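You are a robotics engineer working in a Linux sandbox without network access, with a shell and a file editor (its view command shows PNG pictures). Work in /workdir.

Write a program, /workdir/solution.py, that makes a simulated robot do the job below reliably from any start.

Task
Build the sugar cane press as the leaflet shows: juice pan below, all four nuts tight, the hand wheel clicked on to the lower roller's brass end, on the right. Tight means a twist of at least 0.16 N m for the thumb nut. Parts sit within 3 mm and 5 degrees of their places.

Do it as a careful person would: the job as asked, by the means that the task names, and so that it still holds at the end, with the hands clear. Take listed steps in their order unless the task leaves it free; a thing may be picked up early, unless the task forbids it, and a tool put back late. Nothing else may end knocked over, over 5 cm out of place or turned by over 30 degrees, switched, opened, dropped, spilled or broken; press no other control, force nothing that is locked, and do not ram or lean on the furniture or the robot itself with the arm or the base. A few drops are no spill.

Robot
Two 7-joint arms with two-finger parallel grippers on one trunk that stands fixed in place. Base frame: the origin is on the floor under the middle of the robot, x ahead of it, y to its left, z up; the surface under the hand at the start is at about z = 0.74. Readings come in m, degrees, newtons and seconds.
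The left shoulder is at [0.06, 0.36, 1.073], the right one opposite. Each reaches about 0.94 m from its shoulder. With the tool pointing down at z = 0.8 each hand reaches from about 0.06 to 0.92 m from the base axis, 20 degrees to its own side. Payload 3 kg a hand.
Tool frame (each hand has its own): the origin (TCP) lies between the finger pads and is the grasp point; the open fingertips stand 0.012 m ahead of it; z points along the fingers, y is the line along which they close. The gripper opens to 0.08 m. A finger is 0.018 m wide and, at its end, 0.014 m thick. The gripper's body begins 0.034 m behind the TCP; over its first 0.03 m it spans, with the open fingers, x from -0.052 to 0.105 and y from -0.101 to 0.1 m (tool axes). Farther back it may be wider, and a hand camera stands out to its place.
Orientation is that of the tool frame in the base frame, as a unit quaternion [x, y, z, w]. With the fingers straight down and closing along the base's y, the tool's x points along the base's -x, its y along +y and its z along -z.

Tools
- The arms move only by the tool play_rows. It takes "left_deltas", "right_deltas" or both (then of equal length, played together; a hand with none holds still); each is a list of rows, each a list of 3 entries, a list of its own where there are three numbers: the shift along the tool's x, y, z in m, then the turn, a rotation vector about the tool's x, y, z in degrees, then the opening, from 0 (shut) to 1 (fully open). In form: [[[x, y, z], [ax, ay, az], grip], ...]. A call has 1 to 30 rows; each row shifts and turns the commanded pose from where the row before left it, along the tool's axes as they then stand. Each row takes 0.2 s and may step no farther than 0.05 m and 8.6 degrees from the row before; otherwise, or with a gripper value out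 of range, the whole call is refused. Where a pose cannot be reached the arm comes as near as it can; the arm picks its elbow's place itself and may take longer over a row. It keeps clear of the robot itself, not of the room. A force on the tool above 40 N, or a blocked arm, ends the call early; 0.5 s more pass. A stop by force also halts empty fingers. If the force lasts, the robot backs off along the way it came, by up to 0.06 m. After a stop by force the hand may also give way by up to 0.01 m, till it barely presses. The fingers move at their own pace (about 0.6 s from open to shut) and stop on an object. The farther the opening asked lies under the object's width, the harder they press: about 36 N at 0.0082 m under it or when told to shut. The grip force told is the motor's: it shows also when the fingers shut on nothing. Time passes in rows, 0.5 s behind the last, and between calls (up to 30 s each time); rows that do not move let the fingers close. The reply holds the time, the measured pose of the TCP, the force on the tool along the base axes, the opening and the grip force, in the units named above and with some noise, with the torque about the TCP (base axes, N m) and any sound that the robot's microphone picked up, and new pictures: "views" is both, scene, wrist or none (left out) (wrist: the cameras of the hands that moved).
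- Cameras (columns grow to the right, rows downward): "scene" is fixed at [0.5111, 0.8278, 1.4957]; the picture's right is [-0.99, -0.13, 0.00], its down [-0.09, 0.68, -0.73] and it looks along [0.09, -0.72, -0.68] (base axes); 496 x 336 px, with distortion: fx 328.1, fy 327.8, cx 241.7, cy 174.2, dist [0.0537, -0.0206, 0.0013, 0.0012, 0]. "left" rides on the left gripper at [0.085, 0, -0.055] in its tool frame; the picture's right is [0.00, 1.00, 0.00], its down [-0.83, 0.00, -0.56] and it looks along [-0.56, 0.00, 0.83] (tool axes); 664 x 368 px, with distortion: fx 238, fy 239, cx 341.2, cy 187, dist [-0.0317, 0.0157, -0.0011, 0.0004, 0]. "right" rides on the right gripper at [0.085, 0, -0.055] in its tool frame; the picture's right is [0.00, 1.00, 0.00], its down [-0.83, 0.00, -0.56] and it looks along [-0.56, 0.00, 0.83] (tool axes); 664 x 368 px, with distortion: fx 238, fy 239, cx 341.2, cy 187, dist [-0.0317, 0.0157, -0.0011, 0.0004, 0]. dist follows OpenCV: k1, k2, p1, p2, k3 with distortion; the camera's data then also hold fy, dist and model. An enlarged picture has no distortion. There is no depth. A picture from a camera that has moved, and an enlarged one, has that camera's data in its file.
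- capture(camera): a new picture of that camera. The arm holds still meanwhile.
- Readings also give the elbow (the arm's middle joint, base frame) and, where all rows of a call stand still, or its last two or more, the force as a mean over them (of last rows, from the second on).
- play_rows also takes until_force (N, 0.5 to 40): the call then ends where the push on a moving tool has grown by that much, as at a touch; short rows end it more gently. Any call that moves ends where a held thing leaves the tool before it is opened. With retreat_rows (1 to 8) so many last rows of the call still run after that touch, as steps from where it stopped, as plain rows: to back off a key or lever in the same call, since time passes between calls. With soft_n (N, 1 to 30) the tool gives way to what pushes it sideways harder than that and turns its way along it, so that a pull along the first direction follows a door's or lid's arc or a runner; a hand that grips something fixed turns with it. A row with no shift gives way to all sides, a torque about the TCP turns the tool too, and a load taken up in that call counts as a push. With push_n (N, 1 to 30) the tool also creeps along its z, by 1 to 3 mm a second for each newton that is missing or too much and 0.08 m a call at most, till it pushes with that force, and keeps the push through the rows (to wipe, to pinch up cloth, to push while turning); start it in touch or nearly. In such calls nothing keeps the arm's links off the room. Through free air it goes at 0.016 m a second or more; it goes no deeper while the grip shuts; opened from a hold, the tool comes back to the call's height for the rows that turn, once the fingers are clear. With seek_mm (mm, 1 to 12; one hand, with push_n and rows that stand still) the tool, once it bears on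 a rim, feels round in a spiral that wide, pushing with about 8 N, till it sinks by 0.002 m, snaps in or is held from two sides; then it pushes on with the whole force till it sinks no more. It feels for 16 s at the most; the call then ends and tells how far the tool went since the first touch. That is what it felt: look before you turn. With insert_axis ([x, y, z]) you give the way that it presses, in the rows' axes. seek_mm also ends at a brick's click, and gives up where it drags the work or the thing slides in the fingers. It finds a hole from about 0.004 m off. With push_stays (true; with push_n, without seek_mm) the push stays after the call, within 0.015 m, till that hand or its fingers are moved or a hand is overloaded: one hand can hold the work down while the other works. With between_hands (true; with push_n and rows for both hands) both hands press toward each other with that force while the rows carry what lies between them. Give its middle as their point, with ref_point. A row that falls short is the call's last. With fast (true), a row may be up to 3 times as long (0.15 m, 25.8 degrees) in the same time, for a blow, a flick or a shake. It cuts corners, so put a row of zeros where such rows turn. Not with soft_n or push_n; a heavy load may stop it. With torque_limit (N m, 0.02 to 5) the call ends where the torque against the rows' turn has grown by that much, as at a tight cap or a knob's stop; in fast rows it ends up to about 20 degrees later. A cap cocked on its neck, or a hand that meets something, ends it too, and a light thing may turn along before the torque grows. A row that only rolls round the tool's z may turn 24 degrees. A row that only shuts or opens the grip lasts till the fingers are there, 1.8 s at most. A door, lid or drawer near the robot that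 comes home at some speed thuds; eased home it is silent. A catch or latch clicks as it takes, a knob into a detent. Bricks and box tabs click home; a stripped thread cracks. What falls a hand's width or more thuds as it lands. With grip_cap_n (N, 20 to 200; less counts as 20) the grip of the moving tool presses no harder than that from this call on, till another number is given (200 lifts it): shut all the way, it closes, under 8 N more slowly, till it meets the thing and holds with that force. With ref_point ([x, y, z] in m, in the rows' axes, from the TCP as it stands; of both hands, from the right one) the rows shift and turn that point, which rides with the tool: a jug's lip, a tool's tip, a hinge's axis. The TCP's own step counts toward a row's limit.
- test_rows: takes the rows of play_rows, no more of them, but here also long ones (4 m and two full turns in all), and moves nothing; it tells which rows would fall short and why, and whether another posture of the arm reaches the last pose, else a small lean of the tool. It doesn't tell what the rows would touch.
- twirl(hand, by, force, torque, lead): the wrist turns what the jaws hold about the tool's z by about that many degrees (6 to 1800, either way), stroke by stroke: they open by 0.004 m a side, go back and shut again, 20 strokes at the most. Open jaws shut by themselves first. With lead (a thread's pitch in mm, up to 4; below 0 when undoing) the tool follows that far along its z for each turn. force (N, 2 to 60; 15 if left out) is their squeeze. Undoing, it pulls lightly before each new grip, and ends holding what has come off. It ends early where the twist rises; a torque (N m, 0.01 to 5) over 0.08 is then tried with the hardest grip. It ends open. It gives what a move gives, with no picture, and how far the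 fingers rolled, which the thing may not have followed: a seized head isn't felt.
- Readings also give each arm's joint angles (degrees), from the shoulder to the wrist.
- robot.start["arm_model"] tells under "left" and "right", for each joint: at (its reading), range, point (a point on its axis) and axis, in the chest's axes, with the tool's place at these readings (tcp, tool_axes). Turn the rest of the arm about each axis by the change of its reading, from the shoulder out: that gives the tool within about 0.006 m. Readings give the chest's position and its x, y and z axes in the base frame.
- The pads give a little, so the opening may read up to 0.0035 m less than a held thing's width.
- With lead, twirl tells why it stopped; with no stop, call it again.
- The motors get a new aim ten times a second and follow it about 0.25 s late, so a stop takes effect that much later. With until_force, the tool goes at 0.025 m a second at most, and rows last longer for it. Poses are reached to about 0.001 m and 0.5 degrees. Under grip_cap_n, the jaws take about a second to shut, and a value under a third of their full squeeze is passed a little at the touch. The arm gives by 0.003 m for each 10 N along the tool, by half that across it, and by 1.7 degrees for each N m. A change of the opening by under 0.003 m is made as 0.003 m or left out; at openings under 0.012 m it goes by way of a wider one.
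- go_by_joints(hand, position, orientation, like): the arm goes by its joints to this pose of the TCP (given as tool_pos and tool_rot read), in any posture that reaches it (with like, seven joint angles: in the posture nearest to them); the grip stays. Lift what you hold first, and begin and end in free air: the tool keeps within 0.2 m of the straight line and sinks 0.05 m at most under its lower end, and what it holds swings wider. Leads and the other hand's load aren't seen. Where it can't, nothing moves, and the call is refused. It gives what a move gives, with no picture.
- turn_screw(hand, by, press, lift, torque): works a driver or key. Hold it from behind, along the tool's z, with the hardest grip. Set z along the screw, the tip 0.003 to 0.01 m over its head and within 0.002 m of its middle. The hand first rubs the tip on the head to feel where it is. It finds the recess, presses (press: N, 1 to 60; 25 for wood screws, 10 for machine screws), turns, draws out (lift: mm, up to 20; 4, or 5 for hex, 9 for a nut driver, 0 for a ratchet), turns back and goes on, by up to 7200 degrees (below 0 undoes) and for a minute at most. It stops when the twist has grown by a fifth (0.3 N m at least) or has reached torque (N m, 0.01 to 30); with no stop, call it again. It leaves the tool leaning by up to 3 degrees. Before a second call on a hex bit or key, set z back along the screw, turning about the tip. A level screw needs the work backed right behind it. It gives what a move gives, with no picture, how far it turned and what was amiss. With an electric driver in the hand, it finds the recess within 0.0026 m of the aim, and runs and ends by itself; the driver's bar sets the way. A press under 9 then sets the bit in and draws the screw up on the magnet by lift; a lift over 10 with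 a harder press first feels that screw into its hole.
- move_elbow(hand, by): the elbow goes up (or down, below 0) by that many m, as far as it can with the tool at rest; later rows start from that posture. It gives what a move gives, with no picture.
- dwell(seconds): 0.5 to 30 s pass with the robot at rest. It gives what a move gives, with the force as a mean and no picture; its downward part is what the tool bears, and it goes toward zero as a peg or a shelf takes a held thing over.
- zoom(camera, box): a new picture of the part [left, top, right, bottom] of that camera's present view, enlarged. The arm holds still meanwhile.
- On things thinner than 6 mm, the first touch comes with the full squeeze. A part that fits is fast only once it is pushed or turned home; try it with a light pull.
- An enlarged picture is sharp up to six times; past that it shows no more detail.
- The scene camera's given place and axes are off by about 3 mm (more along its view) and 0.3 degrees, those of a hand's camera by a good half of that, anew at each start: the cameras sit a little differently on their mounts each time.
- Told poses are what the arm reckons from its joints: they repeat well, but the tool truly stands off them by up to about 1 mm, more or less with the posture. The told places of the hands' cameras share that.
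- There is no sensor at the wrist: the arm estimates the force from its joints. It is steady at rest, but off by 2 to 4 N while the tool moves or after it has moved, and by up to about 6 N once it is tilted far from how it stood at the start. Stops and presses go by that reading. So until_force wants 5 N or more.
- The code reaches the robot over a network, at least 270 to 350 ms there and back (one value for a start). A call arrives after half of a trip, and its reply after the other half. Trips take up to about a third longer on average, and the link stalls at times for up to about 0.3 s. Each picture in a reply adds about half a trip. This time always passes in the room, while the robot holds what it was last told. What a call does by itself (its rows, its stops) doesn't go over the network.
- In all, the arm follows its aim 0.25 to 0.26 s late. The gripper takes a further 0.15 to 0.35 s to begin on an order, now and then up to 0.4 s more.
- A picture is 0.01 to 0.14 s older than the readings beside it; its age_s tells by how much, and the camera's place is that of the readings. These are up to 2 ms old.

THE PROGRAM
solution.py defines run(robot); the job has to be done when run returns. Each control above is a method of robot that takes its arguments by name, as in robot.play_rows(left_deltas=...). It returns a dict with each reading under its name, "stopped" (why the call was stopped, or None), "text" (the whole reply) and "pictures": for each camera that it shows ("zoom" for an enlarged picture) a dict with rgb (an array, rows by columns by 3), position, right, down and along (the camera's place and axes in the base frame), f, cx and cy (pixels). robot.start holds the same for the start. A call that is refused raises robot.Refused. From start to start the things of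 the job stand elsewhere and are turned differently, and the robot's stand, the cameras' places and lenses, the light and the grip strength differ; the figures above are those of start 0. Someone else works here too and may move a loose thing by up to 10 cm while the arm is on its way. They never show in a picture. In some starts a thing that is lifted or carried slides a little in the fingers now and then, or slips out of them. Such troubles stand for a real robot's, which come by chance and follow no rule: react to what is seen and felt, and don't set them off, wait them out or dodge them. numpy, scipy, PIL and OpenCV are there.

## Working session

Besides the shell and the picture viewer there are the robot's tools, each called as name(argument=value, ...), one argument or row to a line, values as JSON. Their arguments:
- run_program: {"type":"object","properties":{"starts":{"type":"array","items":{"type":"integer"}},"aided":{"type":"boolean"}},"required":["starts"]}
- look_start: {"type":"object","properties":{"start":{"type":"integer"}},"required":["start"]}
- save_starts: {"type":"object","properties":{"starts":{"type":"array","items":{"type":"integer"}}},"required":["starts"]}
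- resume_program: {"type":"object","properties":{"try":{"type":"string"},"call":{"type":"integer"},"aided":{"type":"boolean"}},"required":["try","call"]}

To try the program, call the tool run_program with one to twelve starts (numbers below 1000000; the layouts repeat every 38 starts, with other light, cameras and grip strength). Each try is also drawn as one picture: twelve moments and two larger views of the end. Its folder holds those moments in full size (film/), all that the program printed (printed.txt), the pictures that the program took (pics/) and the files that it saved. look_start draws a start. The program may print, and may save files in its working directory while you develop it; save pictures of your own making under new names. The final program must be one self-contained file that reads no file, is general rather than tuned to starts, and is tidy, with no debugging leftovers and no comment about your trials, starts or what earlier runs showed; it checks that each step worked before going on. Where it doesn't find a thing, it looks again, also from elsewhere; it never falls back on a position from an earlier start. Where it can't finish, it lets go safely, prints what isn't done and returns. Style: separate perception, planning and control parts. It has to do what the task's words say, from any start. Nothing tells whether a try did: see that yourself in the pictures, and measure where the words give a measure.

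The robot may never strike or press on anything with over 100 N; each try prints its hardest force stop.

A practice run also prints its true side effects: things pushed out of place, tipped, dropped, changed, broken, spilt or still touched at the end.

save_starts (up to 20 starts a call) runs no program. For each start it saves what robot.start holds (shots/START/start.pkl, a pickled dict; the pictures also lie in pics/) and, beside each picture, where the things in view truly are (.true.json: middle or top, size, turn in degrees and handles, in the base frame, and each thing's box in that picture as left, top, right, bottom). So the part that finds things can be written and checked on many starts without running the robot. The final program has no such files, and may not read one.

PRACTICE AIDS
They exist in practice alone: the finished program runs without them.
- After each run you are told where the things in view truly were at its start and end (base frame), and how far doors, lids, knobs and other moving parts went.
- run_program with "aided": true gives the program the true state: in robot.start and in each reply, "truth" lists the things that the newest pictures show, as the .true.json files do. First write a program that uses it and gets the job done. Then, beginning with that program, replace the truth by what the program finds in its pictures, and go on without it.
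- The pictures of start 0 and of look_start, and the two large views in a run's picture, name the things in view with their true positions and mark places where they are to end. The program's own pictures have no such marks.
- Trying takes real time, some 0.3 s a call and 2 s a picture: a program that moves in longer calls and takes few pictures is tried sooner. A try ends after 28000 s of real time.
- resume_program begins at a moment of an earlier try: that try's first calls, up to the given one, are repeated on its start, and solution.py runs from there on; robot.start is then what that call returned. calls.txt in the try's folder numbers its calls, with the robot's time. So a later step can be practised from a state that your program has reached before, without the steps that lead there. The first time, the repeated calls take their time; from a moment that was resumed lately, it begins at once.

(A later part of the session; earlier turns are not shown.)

```bash
cd /workdir; cat src/a_geometry.py src/b_parts.py
```

```text
"""Builds the sugar cane press in the order of its leaflet.

Parts of this file: geometry, perception, planning, control and the job itself.
Lengths are in metres and angles in degrees; a pose is a 4 x 4 matrix.
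"""
import functools
import itertools
from dataclasses import dataclass

import cv2
import numpy as np
from scipy.optimize import least_squares
from scipy.spatial import cKDTree
from scipy.spatial.transform import Rotation

# ============================================================================
# Geometry
# ============================================================================

X, Y, Z = np.eye(3)


def shift(x=0.0, y=0.0, z=0.0):
    pose = np.eye(4)
    pose[:3, 3] = x, y, z
    return pose


def turn(axis, degrees=1.0):
    pose = np.eye(4)
    pose[:3, :3] = cv2.Rodrigues(np.radians(degrees) * np.asarray(axis, float))[0]
    return pose


def placed(pose, position):
    """The same orientation at another position."""
    pose = pose.copy()
    pose[:3, 3] = position
    return pose


def moved(pose, step):
    """The same orientation after a step in the base frame."""
    return placed(pose, pose[:3, 3] + step)


def inverse(pose):
    result = np.eye(4)
    result[:3, :3] = pose[:3, :3].T
    result[:3, 3] = -pose[:3, :3].T @ pose[:3, 3]
    return result


def carry(pose, points):
    return np.asarray(points, float) @ pose[:3, :3].T + pose[:3, 3]


def rotation_vector(matrix):
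    return Rotation.from_matrix(matrix[:3, :3]).as_rotvec(degrees=True)


def angle_between(a, b):
    return np.degrees(np.arctan2(np.linalg.norm(np.cross(a, b)), np.dot(a, b)))


def distance(a, b):
    return np.linalg.norm(a[:3, 3] - b[:3, 3])


def swing(a, b):
    """The angle between two orientations."""
    return np.degrees(np.arccos(np.clip((np.sum(a[:3, :3] * b[:3, :3]) - 1) / 2, -1, 1)))


def blend(a, b, part):
    """The pose that lies that part of the way from a to b."""
    return placed(a @ turn(rotation_vector(inverse(a) @ b), part), a[:3, 3] + (b[:3, 3] - a[:3, 3]) * part)


def bearing_of(vector):
    return np.degrees(np.arctan2(vector[1], vector[0]))


def wrap(degrees):
    return (degrees + 180.0) % 360.0 - 180.0


def box(x, y, z):
    """Corners of a box, given its two limits on each axis."""
    return np.array(list(itertools.product(x, y, z)), float)


def lathe(axis, profile, centre=(0, 0, 0), sides=32):
    """Corners of a convex round solid; profile lists (place on the axis, radius)."""
    u, v = np.roll(axis, 1), np.roll(axis, 2)
    angles = np.linspace(0, 2 * np.pi, sides, endpoint=False)
    circle = np.outer(np.cos(angles), u) + np.outer(np.sin(angles), v)
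    return np.vstack([centre + axis * at + radius * circle for at, radius in profile])


# ============================================================================
# The press and its parts
#
# Axes of the frame and of every seated part: x away from the robot, y to the
# left along the rollers, z up. The frame's origin lies on the table.
# ============================================================================

TABLE = 0.74
PLATE_TOP = 0.012
PEDESTAL_TOP = 0.070
STUD_TOP = 0.187
STUD_X, STUD_Y, STUD_RADIUS = 0.030, 0.062, 0.004
BOTTOM_HEIGHT, SPACER_HEIGHT, CLAMP_HEIGHT = 0.022, 0.050, 0.032
LOWER_AXIS = PEDESTAL_TOP + BOTTOM_HEIGHT
UPPER_AXIS = LOWER_AXIS + SPACER_HEIGHT
CLAMP_TOP = UPPER_AXIS + CLAMP_HEIGHT
NUT_HEIGHT, NUT_RADIUS = 0.017, 0.0136
NUT_PITCH = 1.25   # millimetres
ROLLER_RADIUS, SHOULDER, BRASS_END = 0.022, 0.082, 0.102
RIM, RIM_TUBE, HUB_RADIUS, HUB_FACE, CAP_FACE = 0.053, 0.0065, 0.0123, 0.014, 0.0157
PAN_X, PAN_Y, PAN_HEIGHT = 0.075, 0.049, 0.030
LEAFLET_WIDTH, LEAFLET_DEPTH, LEAFLET_HEIGHT = 0.42, 0.155, 0.265
SIDES = (-1, 1)


@dataclass(eq=False)
class Kind:
    """A sort of part: what a camera sees of it, and the room that it takes."""
    name: str
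    count: int
    shade: str          # the colour by which it is searched for
    solids: list        # (corners of a convex piece, its colour)
    balls: np.ndarray   # rows of x, y, z, radius that cover its surface
    rests: list         # poses in which it can lie on the table, the usual ones first
    period: float       # turn about the vertical after which it looks the same
    size: float         # its narrow side as seen from above


@dataclass(eq=False)
class Thing:
    kind: Kind
    pose: np.ndarray
    sureness: float = 1.0
    seated: bool = False

    @property
    def position(self):
        return self.pose[:3, 3]

    def balls(self):
        return carry_balls(self.pose, self.kind.balls)


def carry_balls(pose, balls):
    return np.column_stack([carry(pose, balls[:, :3]), balls[:, 3]])


def rod(start, end, radius, gap=0.004):
    count = int(np.linalg.norm(np.subtract(end, start)) / gap) + 2
    return np.column_stack([np.linspace(start, end, count), np.full(count, radius)])


def shell(x, y, z, gap=0.005):
    """Balls of no size over the faces of a box."""
    ticks = [np.linspace(low, high, int(abs(high - low) / gap) + 2) for low, high in (x, y, z)]
    grid = np.array(list(itertools.product(*ticks)))
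    outer = np.isin(grid[:, 0], x) | np.isin(grid[:, 1], y) | np.isin(grid[:, 2], z)
    return np.column_stack([grid[outer], np.zeros(outer.sum())])


def stud_tip(x, y):
    profile = [(STUD_TOP - 0.013, 0.0041), (STUD_TOP - 0.001, 0.0041), (STUD_TOP, 0.0033)]
    return lathe(Z, profile, (x, y, 0), 16)


def make_frame():
    plate = (-0.088, 0.088), (-0.085, 0.085), (0, PLATE_TOP)
    solids, balls = [(box(*plate), "green")], [shell(*plate, gap=0.012)]
    for side in SIDES:
        pedestal = (-0.045, 0.045), (side * 0.052, side * 0.072), (PLATE_TOP, PEDESTAL_TOP)
        lug = (-0.012, 0.012), (side * 0.085, side * 0.107), (0, 0.005)
        solids += [(box(*pedestal), "green"), (box(*lug), "green")]
        balls += [shell(*pedestal), shell(*lug)]
        for end in SIDES:
            x, y = end * STUD_X, side * STUD_Y
            solids.append((stud_tip(x, y), "grey"))
            balls.append(rod((x, y, PEDESTAL_TOP), (x, y, STUD_TOP - 0.003), STUD_RADIUS))
    return Kind("frame", 1, "green", solids, np.vstack(balls), [np.eye(4)], 180, 0.17)


def make_bearing(name, height, shade, notched_below, notched_above):
    top, across = height / 2, (-0.01, 0.01)
    waist = (-top + 0.007 * notched_below, top - 0.007 * notched_above)
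    solids = [(box((end * 0.009, end * 0.042), across, (-top, top)), shade) for end in SIDES]
    solids.append((box((-0.009, 0.009), across, waist), shade))
    solids += [(lathe(Z, [(top, 0.00475)], (end * STUD_X, 0, 0), 24), "hole") for end in SIDES]
    balls = shell((-0.042, 0.042), across, (-top, top))
    return Kind(name, 2, shade, solids, balls, [shift(z=top)], 180, 0.02)


def make_roller(name, driven):
    """Polished flanks mirror the table, so the grey part is slimmer than the roller."""
    right = SHOULDER if driven else 0.076
    solids = [(lathe(Y, [(-0.0495, 0.0185), (0.0495, 0.0185)], sides=16), "grey"),
              (lathe(Y, [(-right, 0.0065), (0.076, 0.0065)], sides=16), "grey")]
    balls = [rod((0, -0.072, 0), (0, 0.072, 0), 0.008)]
    for angle in range(0, 360, 20):
        balls.append(carry_balls(turn(Y, angle), rod((0, -0.05, ROLLER_RADIUS), (0, 0.05, ROLLER_RADIUS), 0, 0.007)))
    if driven:
        profile = [(-SHOULDER, 0.0055), (0.002 - BRASS_END, 0.0055), (-BRASS_END, 0.004)]
        solids.append((lathe(Y, profile, sides=16), "brass"))
        balls.append(rod((0, -0.076, 0), (0, 0.005 - BRASS_END, 0), 0.007))
    rests = [shift(z=0.030), shift(z=ROLLER_RADIUS)]
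    return Kind(name, 1, "grey", solids, np.vstack(balls), rests, 180, 0.037)


def make_nut():
    top = NUT_HEIGHT / 2
    solids = [(lathe(Z, [(0.006 - top, NUT_RADIUS), (top - 0.001, NUT_RADIUS), (top, 0.0128)]), "brass"),
              (lathe(Z, [(-top, 0.009), (0.006 - top, 0.009)], sides=16), "brass"),
              (lathe(Z, [(top, 0.00425)], sides=24), "hole")]
    rim = lathe(Z, [(-0.003, 0.014), (top, 0.014), (top, 0.007), (-top, 0.009)], sides=16)
    return Kind("thumb nut", 4, "brass", solids, np.column_stack([rim, np.zeros(len(rim))]),
                [shift(z=top)], 0, 0.027)


def make_wheel():
    section = lathe(X, [(0, RIM_TUBE)], (0, 0, RIM), 12)
    solids = [(np.vstack([carry(turn(Y, angle), section), carry(turn(Y, angle + 12), section)]), "red")
              for angle in range(0, 360, 12)]
    spoke = lathe(Z, [(HUB_RADIUS, 0.004), (RIM, 0.004)], sides=8)
    solids += [(carry(turn(Y, angle), spoke), "red") for angle in range(0, 360, 60)]
    solids.append((lathe(Y, [(-0.011, HUB_RADIUS), (HUB_FACE, HUB_RADIUS)], sides=24), "red"))
    solids.append((lathe(Y, [(-0.011, 0.008), (-CAP_FACE, 0.008)], sides=24), "brass"))
    rim, web = lathe(Y, [(0, RIM)], sides=72), lathe(Y, [(0, 0.025), (0, 0.038)], sides=24)
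    balls = np.vstack([np.column_stack([rim, np.full(len(rim), RIM_TUBE)]),
                       np.column_stack([web, np.full(len(web), 0.004)]),
                       rod((0, -0.004, 0), (0, 0.002, 0), 0.0135)])
    return Kind("hand wheel", 1, "red", solids, balls, [shift(z=0.0645)], 180, 0.013)


def make_pan():
    top = PAN_HEIGHT / 2
    mouth = np.vstack([lathe(Z, [(top, 0.01)], (end * (PAN_X - 0.01), side * (PAN_Y - 0.01), 0), 16)
                       for end in SIDES for side in SIDES])
    balls = shell((-PAN_X, PAN_X), (-PAN_Y, PAN_Y), (-top, top))
    rim = (np.abs(balls[:, 0]) == PAN_X) | (np.abs(balls[:, 1]) == PAN_Y)
    return Kind("juice pan", 1, "grey", [(mouth, "grey")], balls[rim | (balls[:, 2] == -top)],
                [shift(z=top)], 180, 0.098)


def make_leaflet():
    half = LEAFLET_WIDTH / 2
    corners = np.array([(x, y, z) for x, z in ((0, 0), (LEAFLET_DEPTH, LEAFLET_HEIGHT)) for y in (-half, half)])
    lines = [rod((0, y, 0), (LEAFLET_DEPTH, y, LEAFLET_HEIGHT), 0.004, 0.015) for y in np.linspace(-half, half, 29)]
    stand = [rod((0.19, y, 0), (0.19, y, 0.2), 0.01, 0.02) for y in (-half, half)]
    return Kind("leaflet", 1, "grey", [(corners, "grey")], np.vstack(lines + stand), [np.eye(4)], 360, 0.2)


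FRAME = make_frame()
LEAFLET = make_leaflet()
PAN = make_pan()
BOTTOM = make_bearing("bottom bearing", BOTTOM_HEIGHT, "white", False, True)
SPACER = make_bearing("spacer bearing", SPACER_HEIGHT, "blue", True, True)
CLAMP = make_bearing("clamp bearing", CLAMP_HEIGHT, "black", True, False)
DRIVE_ROLLER = make_roller("drive roller", True)
PLAIN_ROLLER = make_roller("plain roller", False)
NUT = make_nut()
WHEEL = make_wheel()
BEARINGS = (BOTTOM, SPACER, CLAMP)
ROLLERS = (DRIVE_ROLLER, PLAIN_ROLLER)
LOOSE_KINDS = (PAN, WHEEL, *ROLLERS, *BEARINGS, NUT)

# What a part stands in at the start, in the part's own axes.
STANDS = {WHEEL: shell((-0.05, 0.05), (-0.035, 0.035), (-0.065, -0.031), gap=0.008),
          **dict.fromkeys(ROLLERS, shell((-0.028, 0.028), (-0.06, 0.06), (-0.030, -0.017), gap=0.008))}

# The hand, in tool axes: the camera's mount, and boxes and rods round what can touch.
CAMERA = shift(0.085, 0, -0.055) @ turn(Y, -34.29) @ turn(Z, 90)
FLANGE = 0.207
HAND_BOXES = [
    ((-0.021, 0.021), (-0.103, 0.103), (-0.060, -0.034)),
    ((-0.029, 0.029), (-0.103, 0.103), (-0.150, -0.060)),
    ((-0.047, 0.047), (-0.047, 0.047), (-0.150, -0.100)),
    ((0.0, 0.092), (-0.030, 0.030), (-0.150, -0.108)),
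    ((-0.053, -0.025), (-0.045, 0.045), (-0.086, -0.044)),
]
HAND_RODS = [
    ((0.093, -0.002, -0.067), (0.093, 0.002, -0.067), 0.019),
    ((0.084, 0, -0.073), (0.030, 0, -0.094), 0.0065),
    ((0, 0, -0.160), (0, 0, -0.240), 0.052),
]


def finger_boxes(opening):
    steps = (0.0095, 0.0145, (-0.010, 0.012)), (0.011, 0.021, (-0.017, -0.010)), (0.012, 0.027, (-0.034, -0.017))
    return [((-wide, wide), tuple(sorted((side * opening / 2, side * (opening / 2 + thick)))), along)
            for side in SIDES for wide, thick, along in steps]
```

```bash
cd /workdir; cat src/f_job.py
```

```text
# ============================================================================
# The job
# ============================================================================

ATTEMPTS = 8


class Job:
    def __init__(self, robot):
        chest = shift(*robot.start["chest position"])
        chest[:3, :3] = np.array(robot.start["chest axes"]).T
        arms = {side: Arm(model, chest) for side, model in robot.start["arm_model"].items()}
        self.hands = {side: Hand(robot, side, arm) for side, arm in arms.items()}
        self.scene = Scene()
        self.planner = Planner(arms, self.scene)
        self.busy = None
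        self.leaflet = None

    # ---- Getting about ----

    def go(self, hand, pose, *without):
        if not hand.travel(pose, self.scene.room(*without)):
            raise Trouble(f"no free way for the {hand.side} hand")

    def park(self, hand):
        side = np.sign(hand.arm.shoulder[1])
        self.go(hand, placed(pointing(-side * 45), hand.arm.shoulder + (0.33, side * 0.15, 0.02)))

    def use(self, side):
        """Gives the table to one hand; the other waits out of its way."""
        if self.busy != side:
            self.park(self.hands["left" if side == "right" else "right"])
            self.busy = side
        return self.hands[side]

    def go_to_any(self, hand, poses):
        """Goes to the first of the poses that is easy to get to; tells whether there was one."""
        room = self.scene.room()
        for pose in poses:
            posture = hand.arm.reach_afresh(pose)
            if (posture and hand.arm.strain(posture) < 1.2 and room.hand_gap(pose, hand.width) > 0.02
                    and hand.travel(pose, room)):
                return True
        return False

    # ---- Getting to know the table ----

    def find_frame(self):
        for side, x, y in (("left", 0.66, 0.08), ("right", 0.66, -0.10), ("left", 0.55, 0.35), ("right", 0.55, -0.35)):
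            hand = self.use(side)
            finds = search(hand.view(), [FRAME]) if self.go_to_any(hand, viewpoints((x, y, TABLE), 0.47)) else []
            if finds:
                pose = max(finds, key=lambda find: find.sureness).pose
                self.scene.frame = pose if pose[0, 0] > 0 else pose @ turn(Z, 180)
                self.scene.fixed.append(carry_balls(self.scene.frame, FRAME.balls))
                return
        raise Trouble("the press frame is not in sight")

    def calibrate(self, hand):
        """Fits the camera's seat and the frame's pose to close views of the empty frame."""
        frame, views = self.scene.frame, []
        outline = carry(frame, np.vstack([corners for corners, _ in FRAME.solids]))
        side = np.sign(hand.arm.shoulder[1])
        for headings, tilts, height in (((180, 170 * -side), (38, 25), 0.187), ((-90 * side, -120 * side), (5, 20), 0.12),
                                        ((0, 40 * side, -40 * side), (20, 5, -10), 0.12)):
            target = carry(frame, (0, 0, height))
            if self.go_to_any(hand, viewpoints(target, 0.36 - height, tilts, headings, 4)):
                hand.rest()
                views.append(hand.view(outline))
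        reaches = (0.006, 0.003, 0.0015, 0.001)
        result = fit(views, FRAME.solids, frame, (0.004, 0.004, 0.001, 0.1, 0.1, 1), reaches,
                     camera_freedom=(0.0015,) * 3 + (0.2,) * 3)
        if result.score < 0.35:
            raise Trouble("the frame does not match its pictures")
        hand.correction, hand.frame = result.correction, result.pose
        self.scene.frame = result.pose

    def overview(self, hand, headings=HEADINGS):
        """Wide views of this hand's half of the table."""
        side = np.sign(hand.arm.shoulder[1])
        for x, y in ((0.03, 0.10), (-0.05, 0.33)):
            if self.go_to_any(hand, viewpoints(carry(self.scene.frame, (x, side * y, 0)), 0.41, headings=headings)):
                yield hand.view()

    def survey(self):
        self.find_frame()
        views = []
        for side in (self.busy, "left" if self.busy == "right" else "right"):
            hand = self.use(side)
            self.calibrate(hand)
            views += self.overview(hand)
        self.leaflet = locate_leaflet(views, self.scene.frame)
        if self.leaflet is not None:
            self.scene.fixed.append(carry_balls(self.leaflet, LEAFLET.balls))
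            self.scene.wall = self.leaflet[0, 3] + 0.19
        for view in views:
            self.take_stock(view)
        known = self.scene.fixed[1:] + [thing.balls() for thing in self.scene.things]
        self.scene.ground, strangers = read_ground(views, self.scene.frame, known)
        self.scene.fixed.append(strangers)

    def take_stock(self, view):
        """Brings the list of loose parts up to date; the leaflet's drawings and the press itself are left out."""
        scene = self.scene
        if self.leaflet is not None:
            view.hide(carry(self.leaflet, LEAFLET.solids[0][0]), 0.004)
        for thing in scene.things:
            for corners, _ in thing.kind.solids if thing.seated else ():
                view.hide(carry(thing.pose, corners), 0.004)
        scene.things = [thing for thing in scene.things if thing.seated or not is_gone(view, thing)]
        kinds = [kind for kind in LOOSE_KINDS if sum(thing.seated for thing in scene.things if thing.kind is kind) < kind.count]
        scene.add([thing for thing in search(view, kinds) for x, y, _ in [carry(inverse(scene.frame), thing.position)]
                   if -0.33 < x < 0.25 and abs(y) < 0.6 and (abs(x) > 0.088 or abs(y) > 0.085)])

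    def look_for_missing(self):
        """Looks over the table, from other sides too, till every part is accounted for."""
        for headings in (HEADINGS, HEADINGS[::-1], HEADINGS[5:]):
            for side in (self.busy, "left" if self.busy == "right" else "right"):
                for view in self.overview(self.use(side), headings) if self.scene.missing() else ():
                    self.take_stock(view)
                    if not self.scene.missing():
                        return

    # ---- Taking a part and putting it down ----

    def take(self, transfer):
        """Looks at the part from close by, grips it and lifts it."""
        hand, thing = self.use(transfer.side), transfer.thing
        kind, width, up = thing.kind, HANDLING[thing.kind].width, way_up(thing.kind, thing.pose)
        self.planner.failed.append((hand.side, transfer.take.tool))
        hand.opening = width + JAW_ROOM
        self.go(hand, moved(transfer.take.tool, up))
        view = hand.view()
        seen = confirm(view, kind, thing.pose)
        if not seen or distance(seen.pose, thing.pose) > 0.012 or swing(seen.pose, thing.pose) > 6:
            self.scene.things.remove(thing)
            self.take_stock(view)
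            raise Trouble(f"the {kind.name} is not where it was")
        tool = seen.pose @ inverse(thing.pose) @ transfer.take.tool
        thing.pose = seen.pose
        hand.move(moved(tool, 0.6 * up))
        if hand.feel(tool):
            raise Trouble(f"the hand touched something on its way to the {kind.name}")
        hand.set_opening(0)
        self.scene.things.remove(thing)
        if abs(hand.width - width) > min(0.004, 0.75 * width):
            raise Trouble(f"the fingers missed the {kind.name}")
        # The fingers centre the part between them; along them and across, it stays where it lay.
        hand.load = Load(kind, moved(transfer.load.pose, (inverse(hand.pose) @ tool)[:3, 3] * (1, 0, 1)))
        self.sight_load(hand)
        hand.move(moved(hand.aim, Z * HOVER), stride=0.02)
        self.check_hold(hand)
        self.planner.failed.pop()
        return hand

    def check_hold(self, hand):
        kind = hand.load.kind
        if hand.width < 0.5 * HANDLING[kind].width:
            hand.load = None
            raise Trouble(f"the {kind.name} slipped out of the fingers")

    def sight_load(self, hand):
        """The held part's pose in tool axes, as a picture shows it."""
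        load = hand.load
        view = hand.view(carry(hand.pose @ load.pose, np.vstack([corners for corners, _ in load.kind.solids])))
        freedom = (0.003, 0.0005, 0.003, 0.5, 4, 0.2)
        result = fit([view], load.kind.solids, hand.pose @ load.pose, freedom, (0.006, 0.003, 0.0015, 0.001), axes=hand.pose[:3, :3])
        return inverse(hand.pose) @ result.pose

    def inspect_load(self, hand):
        """Finds from a picture how the part really lies in the fingers."""
        self.check_hold(hand)
        load, seen = hand.load, self.sight_load(hand)
        if load.kind in BEARINGS or load.kind is WHEEL:
            load.pose = seen

    def let_go(self, hand, way_out, seated):
        thing = Thing(hand.load.kind, hand.pose @ hand.load.pose, seated=seated)
        hand.set_opening(max(hand.width, HANDLING[thing.kind].width) + RELEASE_ROOM + 0.001)
        hand.load = None
        self.scene.things.append(thing)
        hand.move(moved(hand.aim, way_out))
        return thing

    def put_down(self, hand, pose):
        """Sets the held part on the table at a pose."""
        self.go(hand, moved(pose @ inverse(hand.load.pose), Z * HOVER))
        self.inspect_load(hand)
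        tool = pose @ inverse(hand.load.pose)
        hand.move(moved(tool, Z * 0.015))
        hand.feel(moved(tool, -Z * 0.004))
        self.let_go(hand, Z * HOVER, seated=False).pose = pose

    # ---- Seating ----

    def line_up(self, hand, transfer):
        """Carries the part to where it goes in; gives the tool pose that seats it."""
        self.go(hand, moved(transfer.put.tool, HANDLING[hand.load.kind].entry))
        self.inspect_load(hand)
        return hand.frame @ inverse(self.scene.frame) @ transfer.put.part @ inverse(hand.load.pose)

    def lower(self, hand, tool, gate, offsets, short=0.0):
        """Lowers the part toward its seat. Where it lands on the gate, that high over the seat, it tries beside."""
        for offset in offsets:
            aim = moved(tool, offset)
            hand.move(moved(aim, Z * max(hand.aim[2, 3] - tool[2, 3], gate + 0.006)), moved(aim, Z * (gate + 0.006)))
            hand.feel(moved(aim, Z * (short or -0.006)))
            self.check_hold(hand)
            if hand.pose[2, 3] - tool[2, 3] < (short + gate) / 2:
                return
            hand.move(placed(hand.aim, hand.aim[:3, 3] * (1, 1, 0) + Z * (tool[2, 3] + gate + 0.006)), stride=0.015)
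        raise Trouble(f"the {hand.load.kind.name} does not go down to its seat")

    def seat_by_lowering(self, hand, transfer):
        kind = hand.load.kind
        handling, tool = HANDLING[kind], self.line_up(hand, transfer)
        if kind in BEARINGS:
            gate, step = handling.entry[2] - 0.018, 0.0009
            offsets = [step * np.array(way) for way in ((0, 0, 0), (0, 0, 0), X, -X, Y, -Y)]
        else:
            gate = PEDESTAL_TOP - PLATE_TOP if kind is PAN else ROLLER_RADIUS
            offsets = [Y * across for across in (0, 0.002, -0.002, 0.004, -0.004)]
        self.lower(hand, tool, gate, offsets, transfer.put.short)
        self.let_go(hand, handling.entry, seated=True).pose = transfer.put.part
        hand.view(carry(transfer.put.part, kind.balls[:, :3]))

    def seat_nut(self, hand, transfer):
        """Sets the nut on its stud, where it sinks a little before the thread begins, and runs it down tight."""
        on_tip = moved(self.line_up(hand, transfer), Z * (STUD_TOP - CLAMP_TOP))
        for offset in (0 * X, 0 * X, on_tip[:3, 0] * 0.002, on_tip[:3, 0] * -0.002):
            hand.move(moved(on_tip, offset + Z * 0.006))
            hand.feel(moved(on_tip, offset - Z * 0.009), stride=0.002)
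            if hand.pose[2, 3] > on_tip[2, 3] - 0.003:
                hand.seek(-Z, 0.003)
            self.check_hold(hand)
            if hand.pose[2, 3] < on_tip[2, 3] - 0.003:
                break
            hand.move(moved(hand.aim, Z * 0.006))
        else:
            raise Trouble("the thumb nut does not go on to its stud")
        hand.load = None
        for _ in range(5):
            if "torque" in (hand.twirl(by=1800, force=15, torque=0.22, lead=NUT_PITCH)["stopped"] or ""):
                break
        else:
            raise Trouble("the thumb nut does not come tight")
        hand.twirl(by=20, force=15, torque=0.3, lead=NUT_PITCH)
        self.scene.things.append(Thing(NUT, transfer.put.part, seated=True))
        hand.move(moved(hand.aim, Z * 0.045))
        hand.view(carry(transfer.put.part, box(*[(-0.02, 0.02)] * 3)))

    def seat_wheel(self, hand, transfer):
        """Slides the wheel on, pushes till it clicks, tries it with a pull and leaves the roller in the middle of its play."""
        tool = self.line_up(hand, transfer)
        before = moved(tool, Y * (SHOULDER - BRASS_END - 0.007))
        for offset in (0 * X, Z * 0.0015, Z * -0.0015, X * 0.0015, X * -0.0015):
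            hand.move(moved(before, offset))
            idle = hand.force[1]
            hand.feel(moved(tool, offset + Y * 0.004), stride=0.003)
            self.check_hold(hand)
            if hand.pose[1, 3] > tool[1, 3] - 0.008:
                break
            hand.move(moved(hand.aim, Y * -0.008))
        else:
            raise Trouble("the hand wheel does not go on to the brass end")
        for _ in range(3):
            hand.sounds = ""
            for _ in range(25):
                if "snap" in hand.sounds or np.linalg.norm(hand.force) > 36:
                    break
                hand.nudge(Y * (0.003 if idle - hand.force[1] < 15 else 0.0015))
            far = hand.pose[1, 3]
            hand.nudge(Y * (far - hand.aim[1, 3]))
            for _ in range(15):
                if hand.force[1] - idle > 9 or hand.pose[1, 3] < far - 0.012:
                    break
                hand.nudge(Y * -0.002)
            near = hand.pose[1, 3]
            if near > far - 0.012:
                break
        else:
            raise Trouble("the hand wheel does not click on")
        for _ in range(20):
            if hand.pose[1, 3] > (near + far) / 2 - 0.0007:
                break
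            hand.nudge(Y * (0.002 if hand.force[1] > idle + 2 else 0.001))
        self.let_go(hand, way_up(WHEEL, transfer.put.part), seated=True).pose = transfer.put.part
        hand.view()

    def recover(self):
        """After a trouble: takes the hand out of it and sets down what it still holds."""
        hand = self.hands[self.busy]
        if not hand.load:
            hand.set_opening(max(hand.opening, hand.width + JAW_ROOM))
        hand.play(glide(hand.aim, moved(hand.aim, Z * 0.06))[1::2])
        if hand.load:
            thing = Thing(hand.load.kind, hand.pose @ hand.load.pose)
            grip, room = Grip(inverse(hand.load.pose), 0), self.scene.room()
            for poses in self.planner.free_spots(thing):
                for stance in (stance for pose in poses for stance in self.planner.table_stances(room, thing.kind, pose, grip)):
                    if stance.side == hand.side and hand.travel(moved(stance.tool, Z * HOVER), room):
                        return self.put_down(hand, stance.part)

    def install(self, kind, seat):
        """Gets a part of this kind into the seat; tells whether that worked."""
        for _ in range(ATTEMPTS):
            try:
                self.look_for_missing()
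                transfer = self.planner.seating(kind, seat, self.busy)
                if transfer:
                    {NUT: self.seat_nut, WHEEL: self.seat_wheel}.get(kind, self.seat_by_lowering)(self.take(transfer), transfer)
                    return True
                detour = self.planner.detour(kind, seat)
                if not detour:
                    print(f"There is no way to get a {kind.name} to its seat.")
                    return False
                self.put_down(self.take(detour), detour.put.part)
            except Trouble as trouble:
                print(f"Trying again: {trouble}.")
                self.recover()
        return False


def run(robot):
    job = Job(robot)
    steps = [(kind, seat) for kind, handling in HANDLING.items() for seat in handling.seats]
    try:
        job.survey()
        while steps and job.install(*steps[0]):
            steps.pop(0)
        job.park(job.hands[job.busy])
    except Trouble as trouble:
        print(f"Stopped: {trouble}.")
    print("Not fitted: " + ", ".join(kind.name for kind, _ in steps) if steps else "The press is built.")
```

```bash
cd /workdir; cat src/d_planning.py
```

```text
# ============================================================================
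# Planning
# ============================================================================

TRAVEL_MARGIN = 0.010   # room kept round the hand on its way
WORK_MARGIN = 0.003     # room kept round it where it takes or seats a part
WRIST_BEND = 14         # a straighter wrist than this swings about
GOOD_ENOUGH = 1.5       # the cost of a transfer that leaves nothing to wish for
HOVER = 0.075           # height from which a part is looked at and taken


def pointing(heading, tilt=0.0):
    """The tool pointing down. At heading 180 its camera is on the far side, and a tilt leans it back."""
    return turn(Z, heading) @ turn(Y, tilt + 180)


def lean_and_heading(pose):
    """Splits an orientation into a lean from straight down (a rotation vector) and a heading."""
    axis = np.cross(-Z, pose[:3, 2])
    lean = axis / (np.linalg.norm(axis) + 1e-12) * angle_between(-Z, pose[:3, 2])
    return lean, bearing_of(-(turn(lean, -1) @ pose)[:3, 0])


def glide(start, end, stride=0.04, sweep=8.0):
    """Poses along the straight line from start to end, two to a stride; start is left out."""
    (first_lean, first_heading), (last_lean, last_heading) = lean_and_heading(start), lean_and_heading(end)
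    spin = wrap(last_heading - first_heading)
    count = 2 * int(1 + max(distance(start, end) / stride, np.hypot(spin, np.linalg.norm(last_lean - first_lean)) / sweep))
    return [placed(turn(first_lean + (last_lean - first_lean) * part) @ pointing(first_heading + spin * part),
                   start[:3, 3] + (end[:3, 3] - start[:3, 3]) * part) for part in np.arange(1, count + 1) / count]


# ---- The arms ------------------------------------------------------------------

@dataclass
class Posture:
    joints: np.ndarray
    tool: np.ndarray
    points: np.ndarray   # a point on each joint's axis
    axes: np.ndarray


class Arm:
    """The joint model of one arm, kept clear of its limits and of a straight elbow."""

    def __init__(self, model, chest):
        self.home = np.array(model["at"])
        self.low, self.high = (np.array(model["range"]) + (8, -8)).T
        self.low[3] = 42
        self.points = carry(chest, model["point"])
        self.axes = np.array(model["axis"]) @ chest[:3, :3].T
        self.tool = shift(*model["tcp"])
        self.tool[:3, :3] = Rotation.from_matrix(np.array(model["tool_axes"]).T).as_matrix()
        self.tool = chest @ self.tool
        self.shoulder = self.points[0]

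    def posture(self, joints):
        rotation, offset, points, axes = np.eye(3), np.zeros(3), [], []
        for point, axis, angle in zip(self.points, self.axes, np.radians(joints - self.home)):
            points.append(rotation @ point + offset)
            axes.append(rotation @ axis)
            rotation = rotation @ cv2.Rodrigues(axis * angle)[0]
            offset = points[-1] - rotation @ point
        tool = shift(*offset)
        tool[:3, :3] = rotation
        return Posture(joints, tool @ self.tool, np.array(points), np.array(axes))

    def reach(self, pose, joints, rounds=8):
        """The posture near these joints that puts the tool at the pose, or None."""
        for _ in range(rounds):
            posture = self.posture(joints)
            miss = np.concatenate([pose[:3, 3] - posture.tool[:3, 3],
                                   0.3 * cv2.Rodrigues(pose[:3, :3] @ posture.tool[:3, :3].T)[0][:, 0]])
            if np.linalg.norm(miss) < 0.0006:
                return posture if np.all((joints > self.low) & (joints < self.high)) else None
            effect = np.vstack([np.cross(posture.axes, posture.tool[:3, 3] - posture.points).T, 0.3 * posture.axes.T])
            step = np.degrees(effect.T @ np.linalg.solve(effect @ effect.T + 2e-5 * np.eye(6), miss))
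            joints = joints + step * min(1.0, 15 / np.abs(step).max())
            joints[3] = max(joints[3], self.low[3] - 5)
        return None

    def may_reach(self, pose):
        """A quick test of whether the wrist would lie within the arm's length."""
        return np.linalg.norm(carry(pose, (0, 0, -FLANGE)) - self.shoulder) < 0.81

    def reach_afresh(self, pose):
        """The same from an easy posture turned toward the pose; for a leaning tool, also with the forearm rolled."""
        found, toward = [], bearing_of(pose[:3, 3] - self.shoulder)
        for swivel, roll, bend in ((0, 0, 65), (20, -100, 40), (-20, 100, 40)):
            joints = np.array([(toward - swivel) * self.axes[0, 2], 20, swivel * self.axes[0, 2], 105, roll * self.axes[0, 2], bend, -45])
            easy = self.posture(joints)
            across = (inverse(easy.tool) @ pose)[:2, :2]
            spin = np.degrees(np.arctan2(across[1, 0] - across[0, 1], across[0, 0] + across[1, 1]))
            joints[6] = np.clip(joints[6] + spin * np.sign(easy.axes[6] @ easy.tool[:3, 2]), self.low[6], self.high[6])
            found += filter(None, [self.reach(pose, joints, rounds=25)])
            if angle_between(-Z, pose[:3, 2]) < 28 or (found and found[-1].joints[5] > 20):
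                break
        return min(found, key=self.strain, default=None)

    def strain(self, posture):
        """Grows as the posture nears a joint's limit or the wrist lies straight."""
        slack = np.minimum(posture.joints - self.low, self.high - posture.joints)
        return float(np.sum(np.clip(1 - slack / 25, 0, 1)) + np.clip(1 - posture.joints[5] / 25, 0, 1.5))


# ---- What is in the way --------------------------------------------------------

def box_gap(balls, limits):
    """The least distance from the balls to any of the boxes."""
    limits = np.asarray(limits)
    outside = np.maximum(np.maximum(limits[..., 0] - balls[:, None, :3], balls[:, None, :3] - limits[..., 1]), 0)
    return (np.sqrt((outside ** 2).sum(axis=2)).min(axis=1) - balls[:, 3]).min(initial=1.0)


def rod_gap(balls, start, end, radius):
    line, offsets = np.subtract(end, start), balls[:, :3] - start
    along = np.clip(offsets @ line / (line @ line), 0, 1)
    return (np.linalg.norm(offsets - along[:, None] * line, axis=1) - balls[:, 3]).min(initial=1.0) - radius


@functools.lru_cache(maxsize=64)
def hand_shape(opening):
    """The boxes round the hand, and the corners of those round its body and round its fingers."""
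    fingers = finger_boxes(opening)
    body, tips = (np.vstack([box(*limits) for limits in boxes]) for boxes in (HAND_BOXES, fingers))
    camera = np.vstack([box(*((at - radius, at + radius) for at in end)) for *ends, radius in HAND_RODS[:1] for end in ends])
    return np.array(HAND_BOXES + fingers), np.vstack([body, camera]), tips


@dataclass
class Load:
    """A part in the fingers."""
    kind: Kind
    pose: np.ndarray   # in tool axes


class Room:
    """Measures the gaps between a hand and the things, the table and the wall."""

    def __init__(self, balls, wall):
        self.balls, self.wall = balls, wall
        self.tree = cKDTree(balls[:, :3])

    def near(self, pose, centre, radius):
        """The balls round a point, in the axes of the pose."""
        return carry_balls(inverse(pose), self.balls[self.tree.query_ball_point(carry(pose, centre), radius)])

    def hand_gap(self, tool, opening):
        """The least gap round the hand; gaps over 0.03 are not told apart."""
        boxes, body, tips = hand_shape(opening)
        balls = self.near(tool, (0, 0, -0.11), 0.20)
        balls = balls[(balls[:, 2] < 0.045) & (np.abs(balls[:, 0] - 0.03) < 0.115) & (np.abs(balls[:, 1]) < 0.135)]
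        body, tips = carry(tool, body), carry(tool, tips)
        gap = min(0.03, body[:, 2].min() - TABLE, (tips[:, 2].min() - TABLE) * 2.5, self.wall - body[:, 0].max())
        return min(gap, box_gap(balls, boxes), *(rod_gap(balls, *limits) for limits in HAND_RODS)) if len(balls) else gap

    def wrist_gap(self, posture):
        elbow, wrist, flange = posture.points[3], posture.points[4], carry(posture.tool, (0, 0, -FLANGE))
        motor = 0.045 * posture.axes[5]
        rods = (wrist, flange, 0.056), (wrist - motor, wrist + motor, 0.056), (wrist, elbow, 0.075)
        balls = self.near(np.eye(4), wrist, 0.3)
        return min(*(rod_gap(balls, *limits) for limits in rods), wrist[2] - 0.08 - TABLE, self.wall - wrist[0] - 0.07)

    def part_gap(self, kind, pose):
        """The gap round the box that encloses a part; the table is left out."""
        centres, radii = kind.balls[:, :3], kind.balls[:, 3:]
        limits = np.column_stack([(centres - radii).min(axis=0), (centres + radii).max(axis=0)])
        return box_gap(self.near(pose, (0, 0, 0), np.abs(limits).max() * 1.5 + 0.03), [limits])

    def load_gap(self, tool, load):
        pose = tool @ load.pose
        balls = carry_balls(pose, load.kind.balls)
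        return min(self.part_gap(load.kind, pose), (balls[:, 2] - balls[:, 3]).min() - TABLE)


def follow(arm, room, joints, poses, opening, margin, load, least_bend):
    """The last posture of a way through the poses, or None where one is blocked or out of reach."""
    for pose in poses[::-1]:
        if room.hand_gap(pose, opening) < margin or (load and room.load_gap(pose, load) < margin):
            return None
    posture = None
    for pose in poses:
        posture = arm.reach(pose, joints)
        if (posture is None or np.abs(posture.joints - joints).max() > 20 or posture.joints[5] < least_bend
                or room.wrist_gap(posture) < margin):
            return None
        joints = posture.joints
    return posture


def routes(arm, room, joints, start, end, opening, load=None):
    """Free ways from start to end, the low and direct ones first, each as (poses, last posture).

    A way may rise first, may bow toward the shoulder and may stand the tool upright in its middle.
    """
    margin = min(TRAVEL_MARGIN, *(0.7 * room.hand_gap(pose, opening) for pose in (start, end)),
                 *(0.7 * room.load_gap(pose, load) for pose in (start, end) if load))
    goal = arm.reach_afresh(end)
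    if goal is None:
        return
    (first_lean, first_heading), (last_lean, last_heading) = lean_and_heading(start), lean_and_heading(end)
    spin = wrap(last_heading - first_heading)
    if abs(joints[6] + spin * np.sign(goal.axes[6, 2]) - goal.joints[6]) > 180:
        spin -= 360 * np.sign(spin)
    least_bend = min(WRIST_BEND, joints[5] - 3, goal.joints[5] - 3)
    rises = [0.0] + list(np.arange(max(start[2, 3], end[2, 3]), TABLE + 0.42, 0.035))
    for height, bow, kept in itertools.product(rises, (0, 0.07, 0.16), (1, 0.5, 0)):
        first, last = (moved(pose, Z * max(height - pose[2, 3], 0)) for pose in (start, end))
        corners = [start, first, last, end]
        for part in (2 / 3, 1 / 3):
            place = first[:3, 3] + (last - first)[:3, 3] * part
            inward = (arm.shoulder - place) * (1, 1, 0)
            lean = turn(first_lean + (last_lean - first_lean) * part, kept)
            corners.insert(2, placed(lean @ pointing(first_heading + spin * part), place + inward / np.linalg.norm(inward) * bow))
        legs = [glide(a, b) for a, b in zip(corners, corners[1:])]
        rise, sink = (leg + leg[-1:] * 2 if distance(a, b) else [] for leg, a, b in ((legs[0], start, first), (legs[4], last, end)))
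        poses = rise + legs[1] + legs[2] + legs[3] + [last] * 2 * bool(sink) + sink[:-2]
        posture = follow(arm, room, joints, poses, opening, margin, load, least_bend)
        if posture is not None:
            yield poses, posture


HEADINGS = (180, 150, -150, 120, -120, 90, -90, 45, -45, 0)


def viewpoints(point, span, tilts=(24, 10, 38, 0), headings=HEADINGS, above=10):
    """Tool poses from which the camera sees a point from that far, so many degrees above the picture's middle."""
    for tilt, heading in itertools.product(tilts, headings):
        tool = pointing(heading, tilt)
        camera = tool @ CAMERA @ turn(X, above)
        yield placed(tool, point - span * camera[:3, 2] - camera[:3, 3])


# ---- Ways to hold a part, and its places in the press --------------------------

@dataclass
class Grip:
    pose: np.ndarray     # of the tool, in the part's axes
    awkwardness: float
    seats: bool = True   # whether it is good for seating, or only for moving the part about


@dataclass
class Handling:
    width: float         # of what the fingers close on
    grips: list
    symmetries: list     # turns of the part that change nothing
    seats: list          # its places, in the frame's axes
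    entry: np.ndarray    # from a seat to where the part is lined up with it
    short: float = 0.0   # how far before its seat the hand may let go
    hover: tuple = (0, 0, HOVER)   # from a grip on the table to where the hand looks at the part, in the part's axes

    def __post_init__(self):
        self.grips.sort(key=lambda grip: grip.awkwardness)


def both_ways(*sizes):
    return sorted({sign * size for size in sizes for sign in SIDES}, key=abs)


def bearing_handling(height, level, depth, short):
    """Fingers on the long faces. Where the studs keep the hand out, the bearing slides the last bit down them."""
    grips = [Grip(shift(along, 0, height / 2 - depth) @ pointing(180, tilt), abs(tilt) / 60 + abs(along) * 12 + 0.4 * (tilt < 0),
                  seats=tilt > -15)   # the camera has to look down on the holes
             for along in both_ways(0, 0.017, 0.034) for tilt in both_ways(0, 12, 25, 40, 55)]
    seats = [shift(0, side * STUD_Y, level + height / 2) for side in SIDES]
    return Handling(0.020, grips, [np.eye(4), turn(Z, 180)], seats, Z * (STUD_TOP - level + 0.018), short)


def roller_handling(level, ends):
    grips = [Grip(shift(0, -side * along, height) @ pointing(side * 90, tilt), abs(tilt) / 30 + along * 40 + height * 100)
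             for along in (0.003, 0.02) for height in (0.002, 0.007) for side in SIDES for tilt in both_ways(0, 18)]
    symmetries = [turn(Z, end) @ turn(Y, roll) for end in ends for roll in both_ways(0, 6, 12, 18, 26)]
    return Handling(2 * ROLLER_RADIUS, grips, symmetries, [shift(z=level)], Z * (STUD_TOP - level + 0.034))


def pan_handling():
    """A pinch on an end wall or on a side wall."""
    pinch = PAN_HEIGHT / 2 - 0.008
    grips = [Grip(shift(0.001 - PAN_X, along, pinch) @ pointing(side * 90, tilt), abs(tilt) / 60 + abs(along) * 10)
             for side in SIDES for along in both_ways(0, 0.024) for tilt in both_ways(0, 15, 30)]
    grips += [Grip(shift(along, side * (PAN_Y - 0.001), pinch) @ pointing(180, tilt), 0.5 + abs(tilt) / 60)
              for side in SIDES for along in both_ways(0, 0.058) for tilt in both_ways(0, 20, 40)]
    return Handling(0.002, grips, [np.eye(4), turn(Z, 180)], [shift(z=PLATE_TOP + PAN_HEIGHT / 2)], Z * 0.19)


def nut_handling():
    grips = [Grip(shift(z=0.0145 + min(abs(tilt), 10) * 0.0004 - NUT_HEIGHT / 2) @ pointing(0, tilt), abs(tilt) / 3,
                  seats=abs(tilt) <= 10) for tilt in both_ways(0, 5, 10, 22, 35, 50)]
    seats = [shift(end * STUD_X, side * STUD_Y, CLAMP_TOP + NUT_HEIGHT / 2) for end in SIDES[::-1] for side in SIDES]
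    return Handling(2 * NUT_RADIUS, grips, [turn(Z, angle) for angle in range(0, 360, 15)],
                    seats, Z * (STUD_TOP - CLAMP_TOP + 0.022))


def wheel_handling():
    """The wheel is heavy and swings on its rim, so the fingers hold its hub, their leading corners between the spokes."""
    grips = [Grip(shift(y=-0.0025) @ pointing(side * 90, -side * tilt) @ shift(side * 0.009, 0, -0.012), abs(tilt - 42) / 40 + 0.5 * (side > 0))
             for side in SIDES for tilt in (30, 40, 52, 64)]
    return Handling(2 * HUB_RADIUS, grips, [np.eye(4)], [shift(0, -SHOULDER - HUB_FACE, LOWER_AXIS)], -Y * 0.036,
                    hover=(0, -0.05, 0.066))


HANDLING = {
    PAN: pan_handling(),
    BOTTOM: bearing_handling(BOTTOM_HEIGHT, PEDESTAL_TOP, 0.0045, 0.064),
    DRIVE_ROLLER: roller_handling(LOWER_AXIS, (0,)),
    SPACER: bearing_handling(SPACER_HEIGHT, LOWER_AXIS, 0.006, 0.020),
    PLAIN_ROLLER: roller_handling(UPPER_AXIS, (0, 180)),
    CLAMP: bearing_handling(CLAMP_HEIGHT, UPPER_AXIS, 0.004, 0.012),
    NUT: nut_handling(),
    WHEEL: wheel_handling(),
}
JAW_ROOM, RELEASE_ROOM = 0.012, 0.006


def way_up(kind, pose):
    """From a grip on a part that lies at a pose to where the hand waits over it."""
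    return carry(turn(Z, bearing_of(pose[:3, 0])), HANDLING[kind].hover)


# ---- Choosing what to do --------------------------------------------------------

class Scene:
    """What is known of the table."""

    def __init__(self):
        self.frame = None
        self.wall = 2.0
        self.fixed = [np.array([[0.0, 0, 0, 0]])]   # balls round all that stays where it is
        self.stands = {}                            # balls round the wheel's holder and the rollers' rest
        self.things = []
        self.ground = np.zeros((0, 3))              # middles of patches of bare table

    def loose(self, kind=None):
        return [thing for thing in self.things if not thing.seated and kind in (None, thing.kind)]

    def room(self, *without):
        parts = [thing.balls() for thing in self.things if thing not in without]
        return Room(np.vstack(self.fixed + list(self.stands.values()) + parts), self.wall)

    def missing(self):
        return [kind for kind in LOOSE_KINDS if sum(thing.kind is kind for thing in self.things) < kind.count]

    def add(self, finds):
        """Takes in new finds. Of two in one place, or of too many of a kind, the surer ones stay."""
        things = [thing for thing in self.things if thing.seated]
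        for thing in sorted(self.loose() + finds, key=lambda thing: -thing.sureness):
            wanted = sum(other.kind is thing.kind for other in things) < thing.kind.count
            if wanted and not any(distance(thing.pose, other.pose) < 0.45 * (thing.kind.size + other.kind.size)
                                  for other in things if not other.seated):
                things.append(thing)
                if thing.kind in STANDS and abs(thing.position[2] - TABLE - thing.kind.rests[0][2, 3]) < 0.002:
                    self.stands[thing.kind] = carry_balls(thing.pose, STANDS[thing.kind])
        self.things = things


@dataclass
class Stance:
    """A hand on a part, with a measure of how awkward that is."""
    side: str
    cost: float
    part: np.ndarray
    tool: np.ndarray
    short: float     # how far before that pose the hand has to stop
    outer: Posture   # the arm's posture before it goes in


@dataclass
class Transfer:
    thing: Thing
    take: Stance
    put: Stance
    cost: float

    @property
    def side(self):
        return self.take.side

    @property
    def load(self):
        return Load(self.thing.kind, inverse(self.take.tool) @ self.take.part)


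def way_in(room, tool, opening, entry, most_short):
    """How far before its pose the hand must stop on its way in (or None), and the least gap till there."""
    length = np.linalg.norm(entry)
    near = np.arange(0, most_short + 0.001, 0.004)
    gap, short = 1.0, None
    for left in np.concatenate([np.linspace(near[-1], length, 5)[1:], near[::-1]]):
        here = room.hand_gap(moved(tool, entry * left / length), opening)
        if here < WORK_MARGIN:
            break
        gap, short = min(gap, here), left if left <= near[-1] else None
    return short, gap


class Planner:
    """Chooses the hand, the grip and, where a part can't go straight to its seat, a detour."""

    def __init__(self, arms, scene):
        self.arms, self.scene = arms, scene
        self.failed = []   # (side, tool pose) of takes that went wrong

    def stances(self, room, parts, grip, opening, entry, most_short=0.0):
        """The workable ways to have a grip on a part at any of some poses, the easiest first."""
        found = []
        for part in parts:
            tool = part @ grip.pose
            lean = angle_between(-Z, tool[:3, 2])
            arms = {side: arm for side, arm in self.arms.items() if lean < 80 and arm.may_reach(tool)}
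            short, gap = way_in(room, tool, opening, entry, most_short) if arms else (None, 0.0)
            for side, arm in arms.items() if short is not None else ():
                inner = arm.reach_afresh(moved(tool, entry * short / np.linalg.norm(entry)))
                outer = inner and arm.reach(moved(tool, entry), inner.joints, rounds=15)
                if outer and min(room.wrist_gap(inner), room.wrist_gap(outer)) > 0.006:
                    cost = max(arm.strain(inner), arm.strain(outer)) + lean / 60 + 0.005 / gap + short * 20
                    cost += sum(2.0 for other, pose in self.failed
                                if other == side and distance(pose, tool) < 0.01 and swing(pose, tool) < 10)
                    found.append(Stance(side, cost, part, tool, short, outer))
        return sorted(found, key=lambda stance: stance.cost)

    def table_stances(self, room, kind, pose, grip):
        handling = HANDLING[kind]
        return self.stances(room, [pose @ symmetry for symmetry in handling.symmetries], grip,
                            handling.width + JAW_ROOM, way_up(kind, pose))

    def seat_stances(self, room, kind, seat, grip):
        handling = HANDLING[kind]
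        parts = [self.scene.frame @ seat @ symmetry for symmetry in handling.symmetries if grip.seats]
        return self.stances(room, parts, grip, handling.width + RELEASE_ROOM, handling.entry, handling.short)

    def best_transfer(self, thing, puts_for, busy_side=None, to_beat=np.inf):
        """The easiest way to take a part and bring it to one of the stances that a grip allows, or None."""
        room, handling, best = self.scene.room(thing), HANDLING[thing.kind], None
        for grip in handling.grips:
            if 2 * grip.awkwardness + GOOD_ENOUGH > to_beat:
                break
            puts = puts_for(room, grip)
            takes = self.table_stances(room, thing.kind, thing.pose, grip) if puts else []
            options = [Transfer(thing, take, put, grip.awkwardness + take.cost + put.cost + 0.3 * (take.side != busy_side)
                                + abs(take.outer.joints[6] - put.outer.joints[6]) / 300)
                       for take in takes for put in puts if take.side == put.side]
            for option in sorted(options, key=lambda option: option.cost)[:3]:
                start, end = option.take.outer, option.put.outer
                if option.cost < to_beat and next(routes(self.arms[option.side], room, start.joints, start.tool, end.tool,
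                                                         handling.width, option.load), None):
                    best, to_beat = option, option.cost
        return best

    def seating(self, kind, seat, busy_side=None):
        """A transfer that takes one of the loose parts of a kind straight to the seat, or None."""
        best = None
        for thing in self.scene.loose(kind):
            best = self.best_transfer(thing, lambda room, grip: self.seat_stances(room, kind, seat, grip),
                                      busy_side, best.cost if best else np.inf) or best
        return best

    def free_spots(self, thing):
        """Poses on bare table, well clear of all else; those near the part and within both arms' reach come first."""
        kind, ground = thing.kind, self.scene.ground
        radius = np.linalg.norm(kind.balls[:, :2], axis=1).max()
        around = cKDTree(ground).query_ball_point(ground, radius, return_length=True)
        points = ground[around > 0.9 * np.pi * (radius / GROUND_STEP) ** 2]
        others = np.vstack([self.scene.room(thing).balls[:, :2], thing.position[:2]])
        clearance = cKDTree(others).query(points[:, :2])[0] - radius
        farthest = np.max([np.linalg.norm((points - arm.shoulder)[:, :2], axis=1) for arm in self.arms.values()], axis=0)
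        merit = (np.minimum(clearance, 0.07) - 0.05 * np.linalg.norm(points - thing.position, axis=1)
                 - 0.2 * np.clip(farthest - 0.74, 0, 0.2))
        merit[(clearance < 0.012) | (np.linalg.norm(points - self.scene.frame[:3, 3], axis=1) < 0.15 + radius)] = -np.inf
        for _ in range(10):
            if not len(points) or merit.max() == -np.inf:
                return
            point = points[np.argmax(merit)]
            merit[np.linalg.norm(points - point, axis=1) < 0.06] = -np.inf
            yield [shift(*point) @ turn(Z, heading) @ kind.rests[-1] for heading in ((0, 60, -60) if kind.period else (0,))]

    def relays(self, thing):
        """Transfers that take a part to free spots."""
        kind = thing.kind
        room = self.scene.room(thing)
        if kind is WHEEL or not any(self.table_stances(room, kind, thing.pose, grip) for grip in HANDLING[kind].grips):
            return
        for poses in self.free_spots(thing):
            transfer = self.best_transfer(thing, lambda room, grip: [
                stance for pose in poses for stance in self.table_stances(room, kind, pose, grip)])
            if transfer:
                yield transfer

    def blockers(self, kind, seat):
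        """The loose parts that stand in the way of seating a part of this kind, fewest first."""
        loose, handling, groups = self.scene.loose(), HANDLING[kind], []
        bare = self.scene.room(*loose)
        rooms = {other: Room(other.balls(), bare.wall) for other in loose}
        for thing, grip in itertools.product(self.scene.loose(kind), handling.grips):
            puts = self.seat_stances(bare, kind, seat, grip)
            for take, put in itertools.product(self.table_stances(bare, kind, thing.pose, grip)[:4] if puts else (), puts[:4]):
                tools = take.tool, moved(put.tool, Z * put.short)
                group = [other for other in loose if other is not thing and (
                    min(rooms[other].hand_gap(tool, handling.width + JAW_ROOM) for tool in tools) < WORK_MARGIN
                    or rooms[other].part_gap(kind, put.part) < 0.001)]
                groups += [(len(group), grip.awkwardness + take.cost + put.cost, group)] * (take.side == put.side)
        return list(dict.fromkeys(thing for *_, group in sorted(groups, key=lambda entry: entry[:2]) for thing in group))

    def detour(self, kind, seat):
        """A transfer that makes seating possible: the part itself goes to a free spot, or what is in its way."""
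        blockers, fallback = self.blockers(kind, seat), None
        for thing in self.scene.loose(kind) + blockers[:3]:
            pose = thing.pose
            for transfer in itertools.islice(self.relays(thing), 4):
                thing.pose = transfer.put.part
                helps = self.seating(kind, seat)
                thing.pose = pose
                if helps:
                    return transfer
                if thing in blockers and fallback is None:
                    fallback = transfer
        return fallback
```

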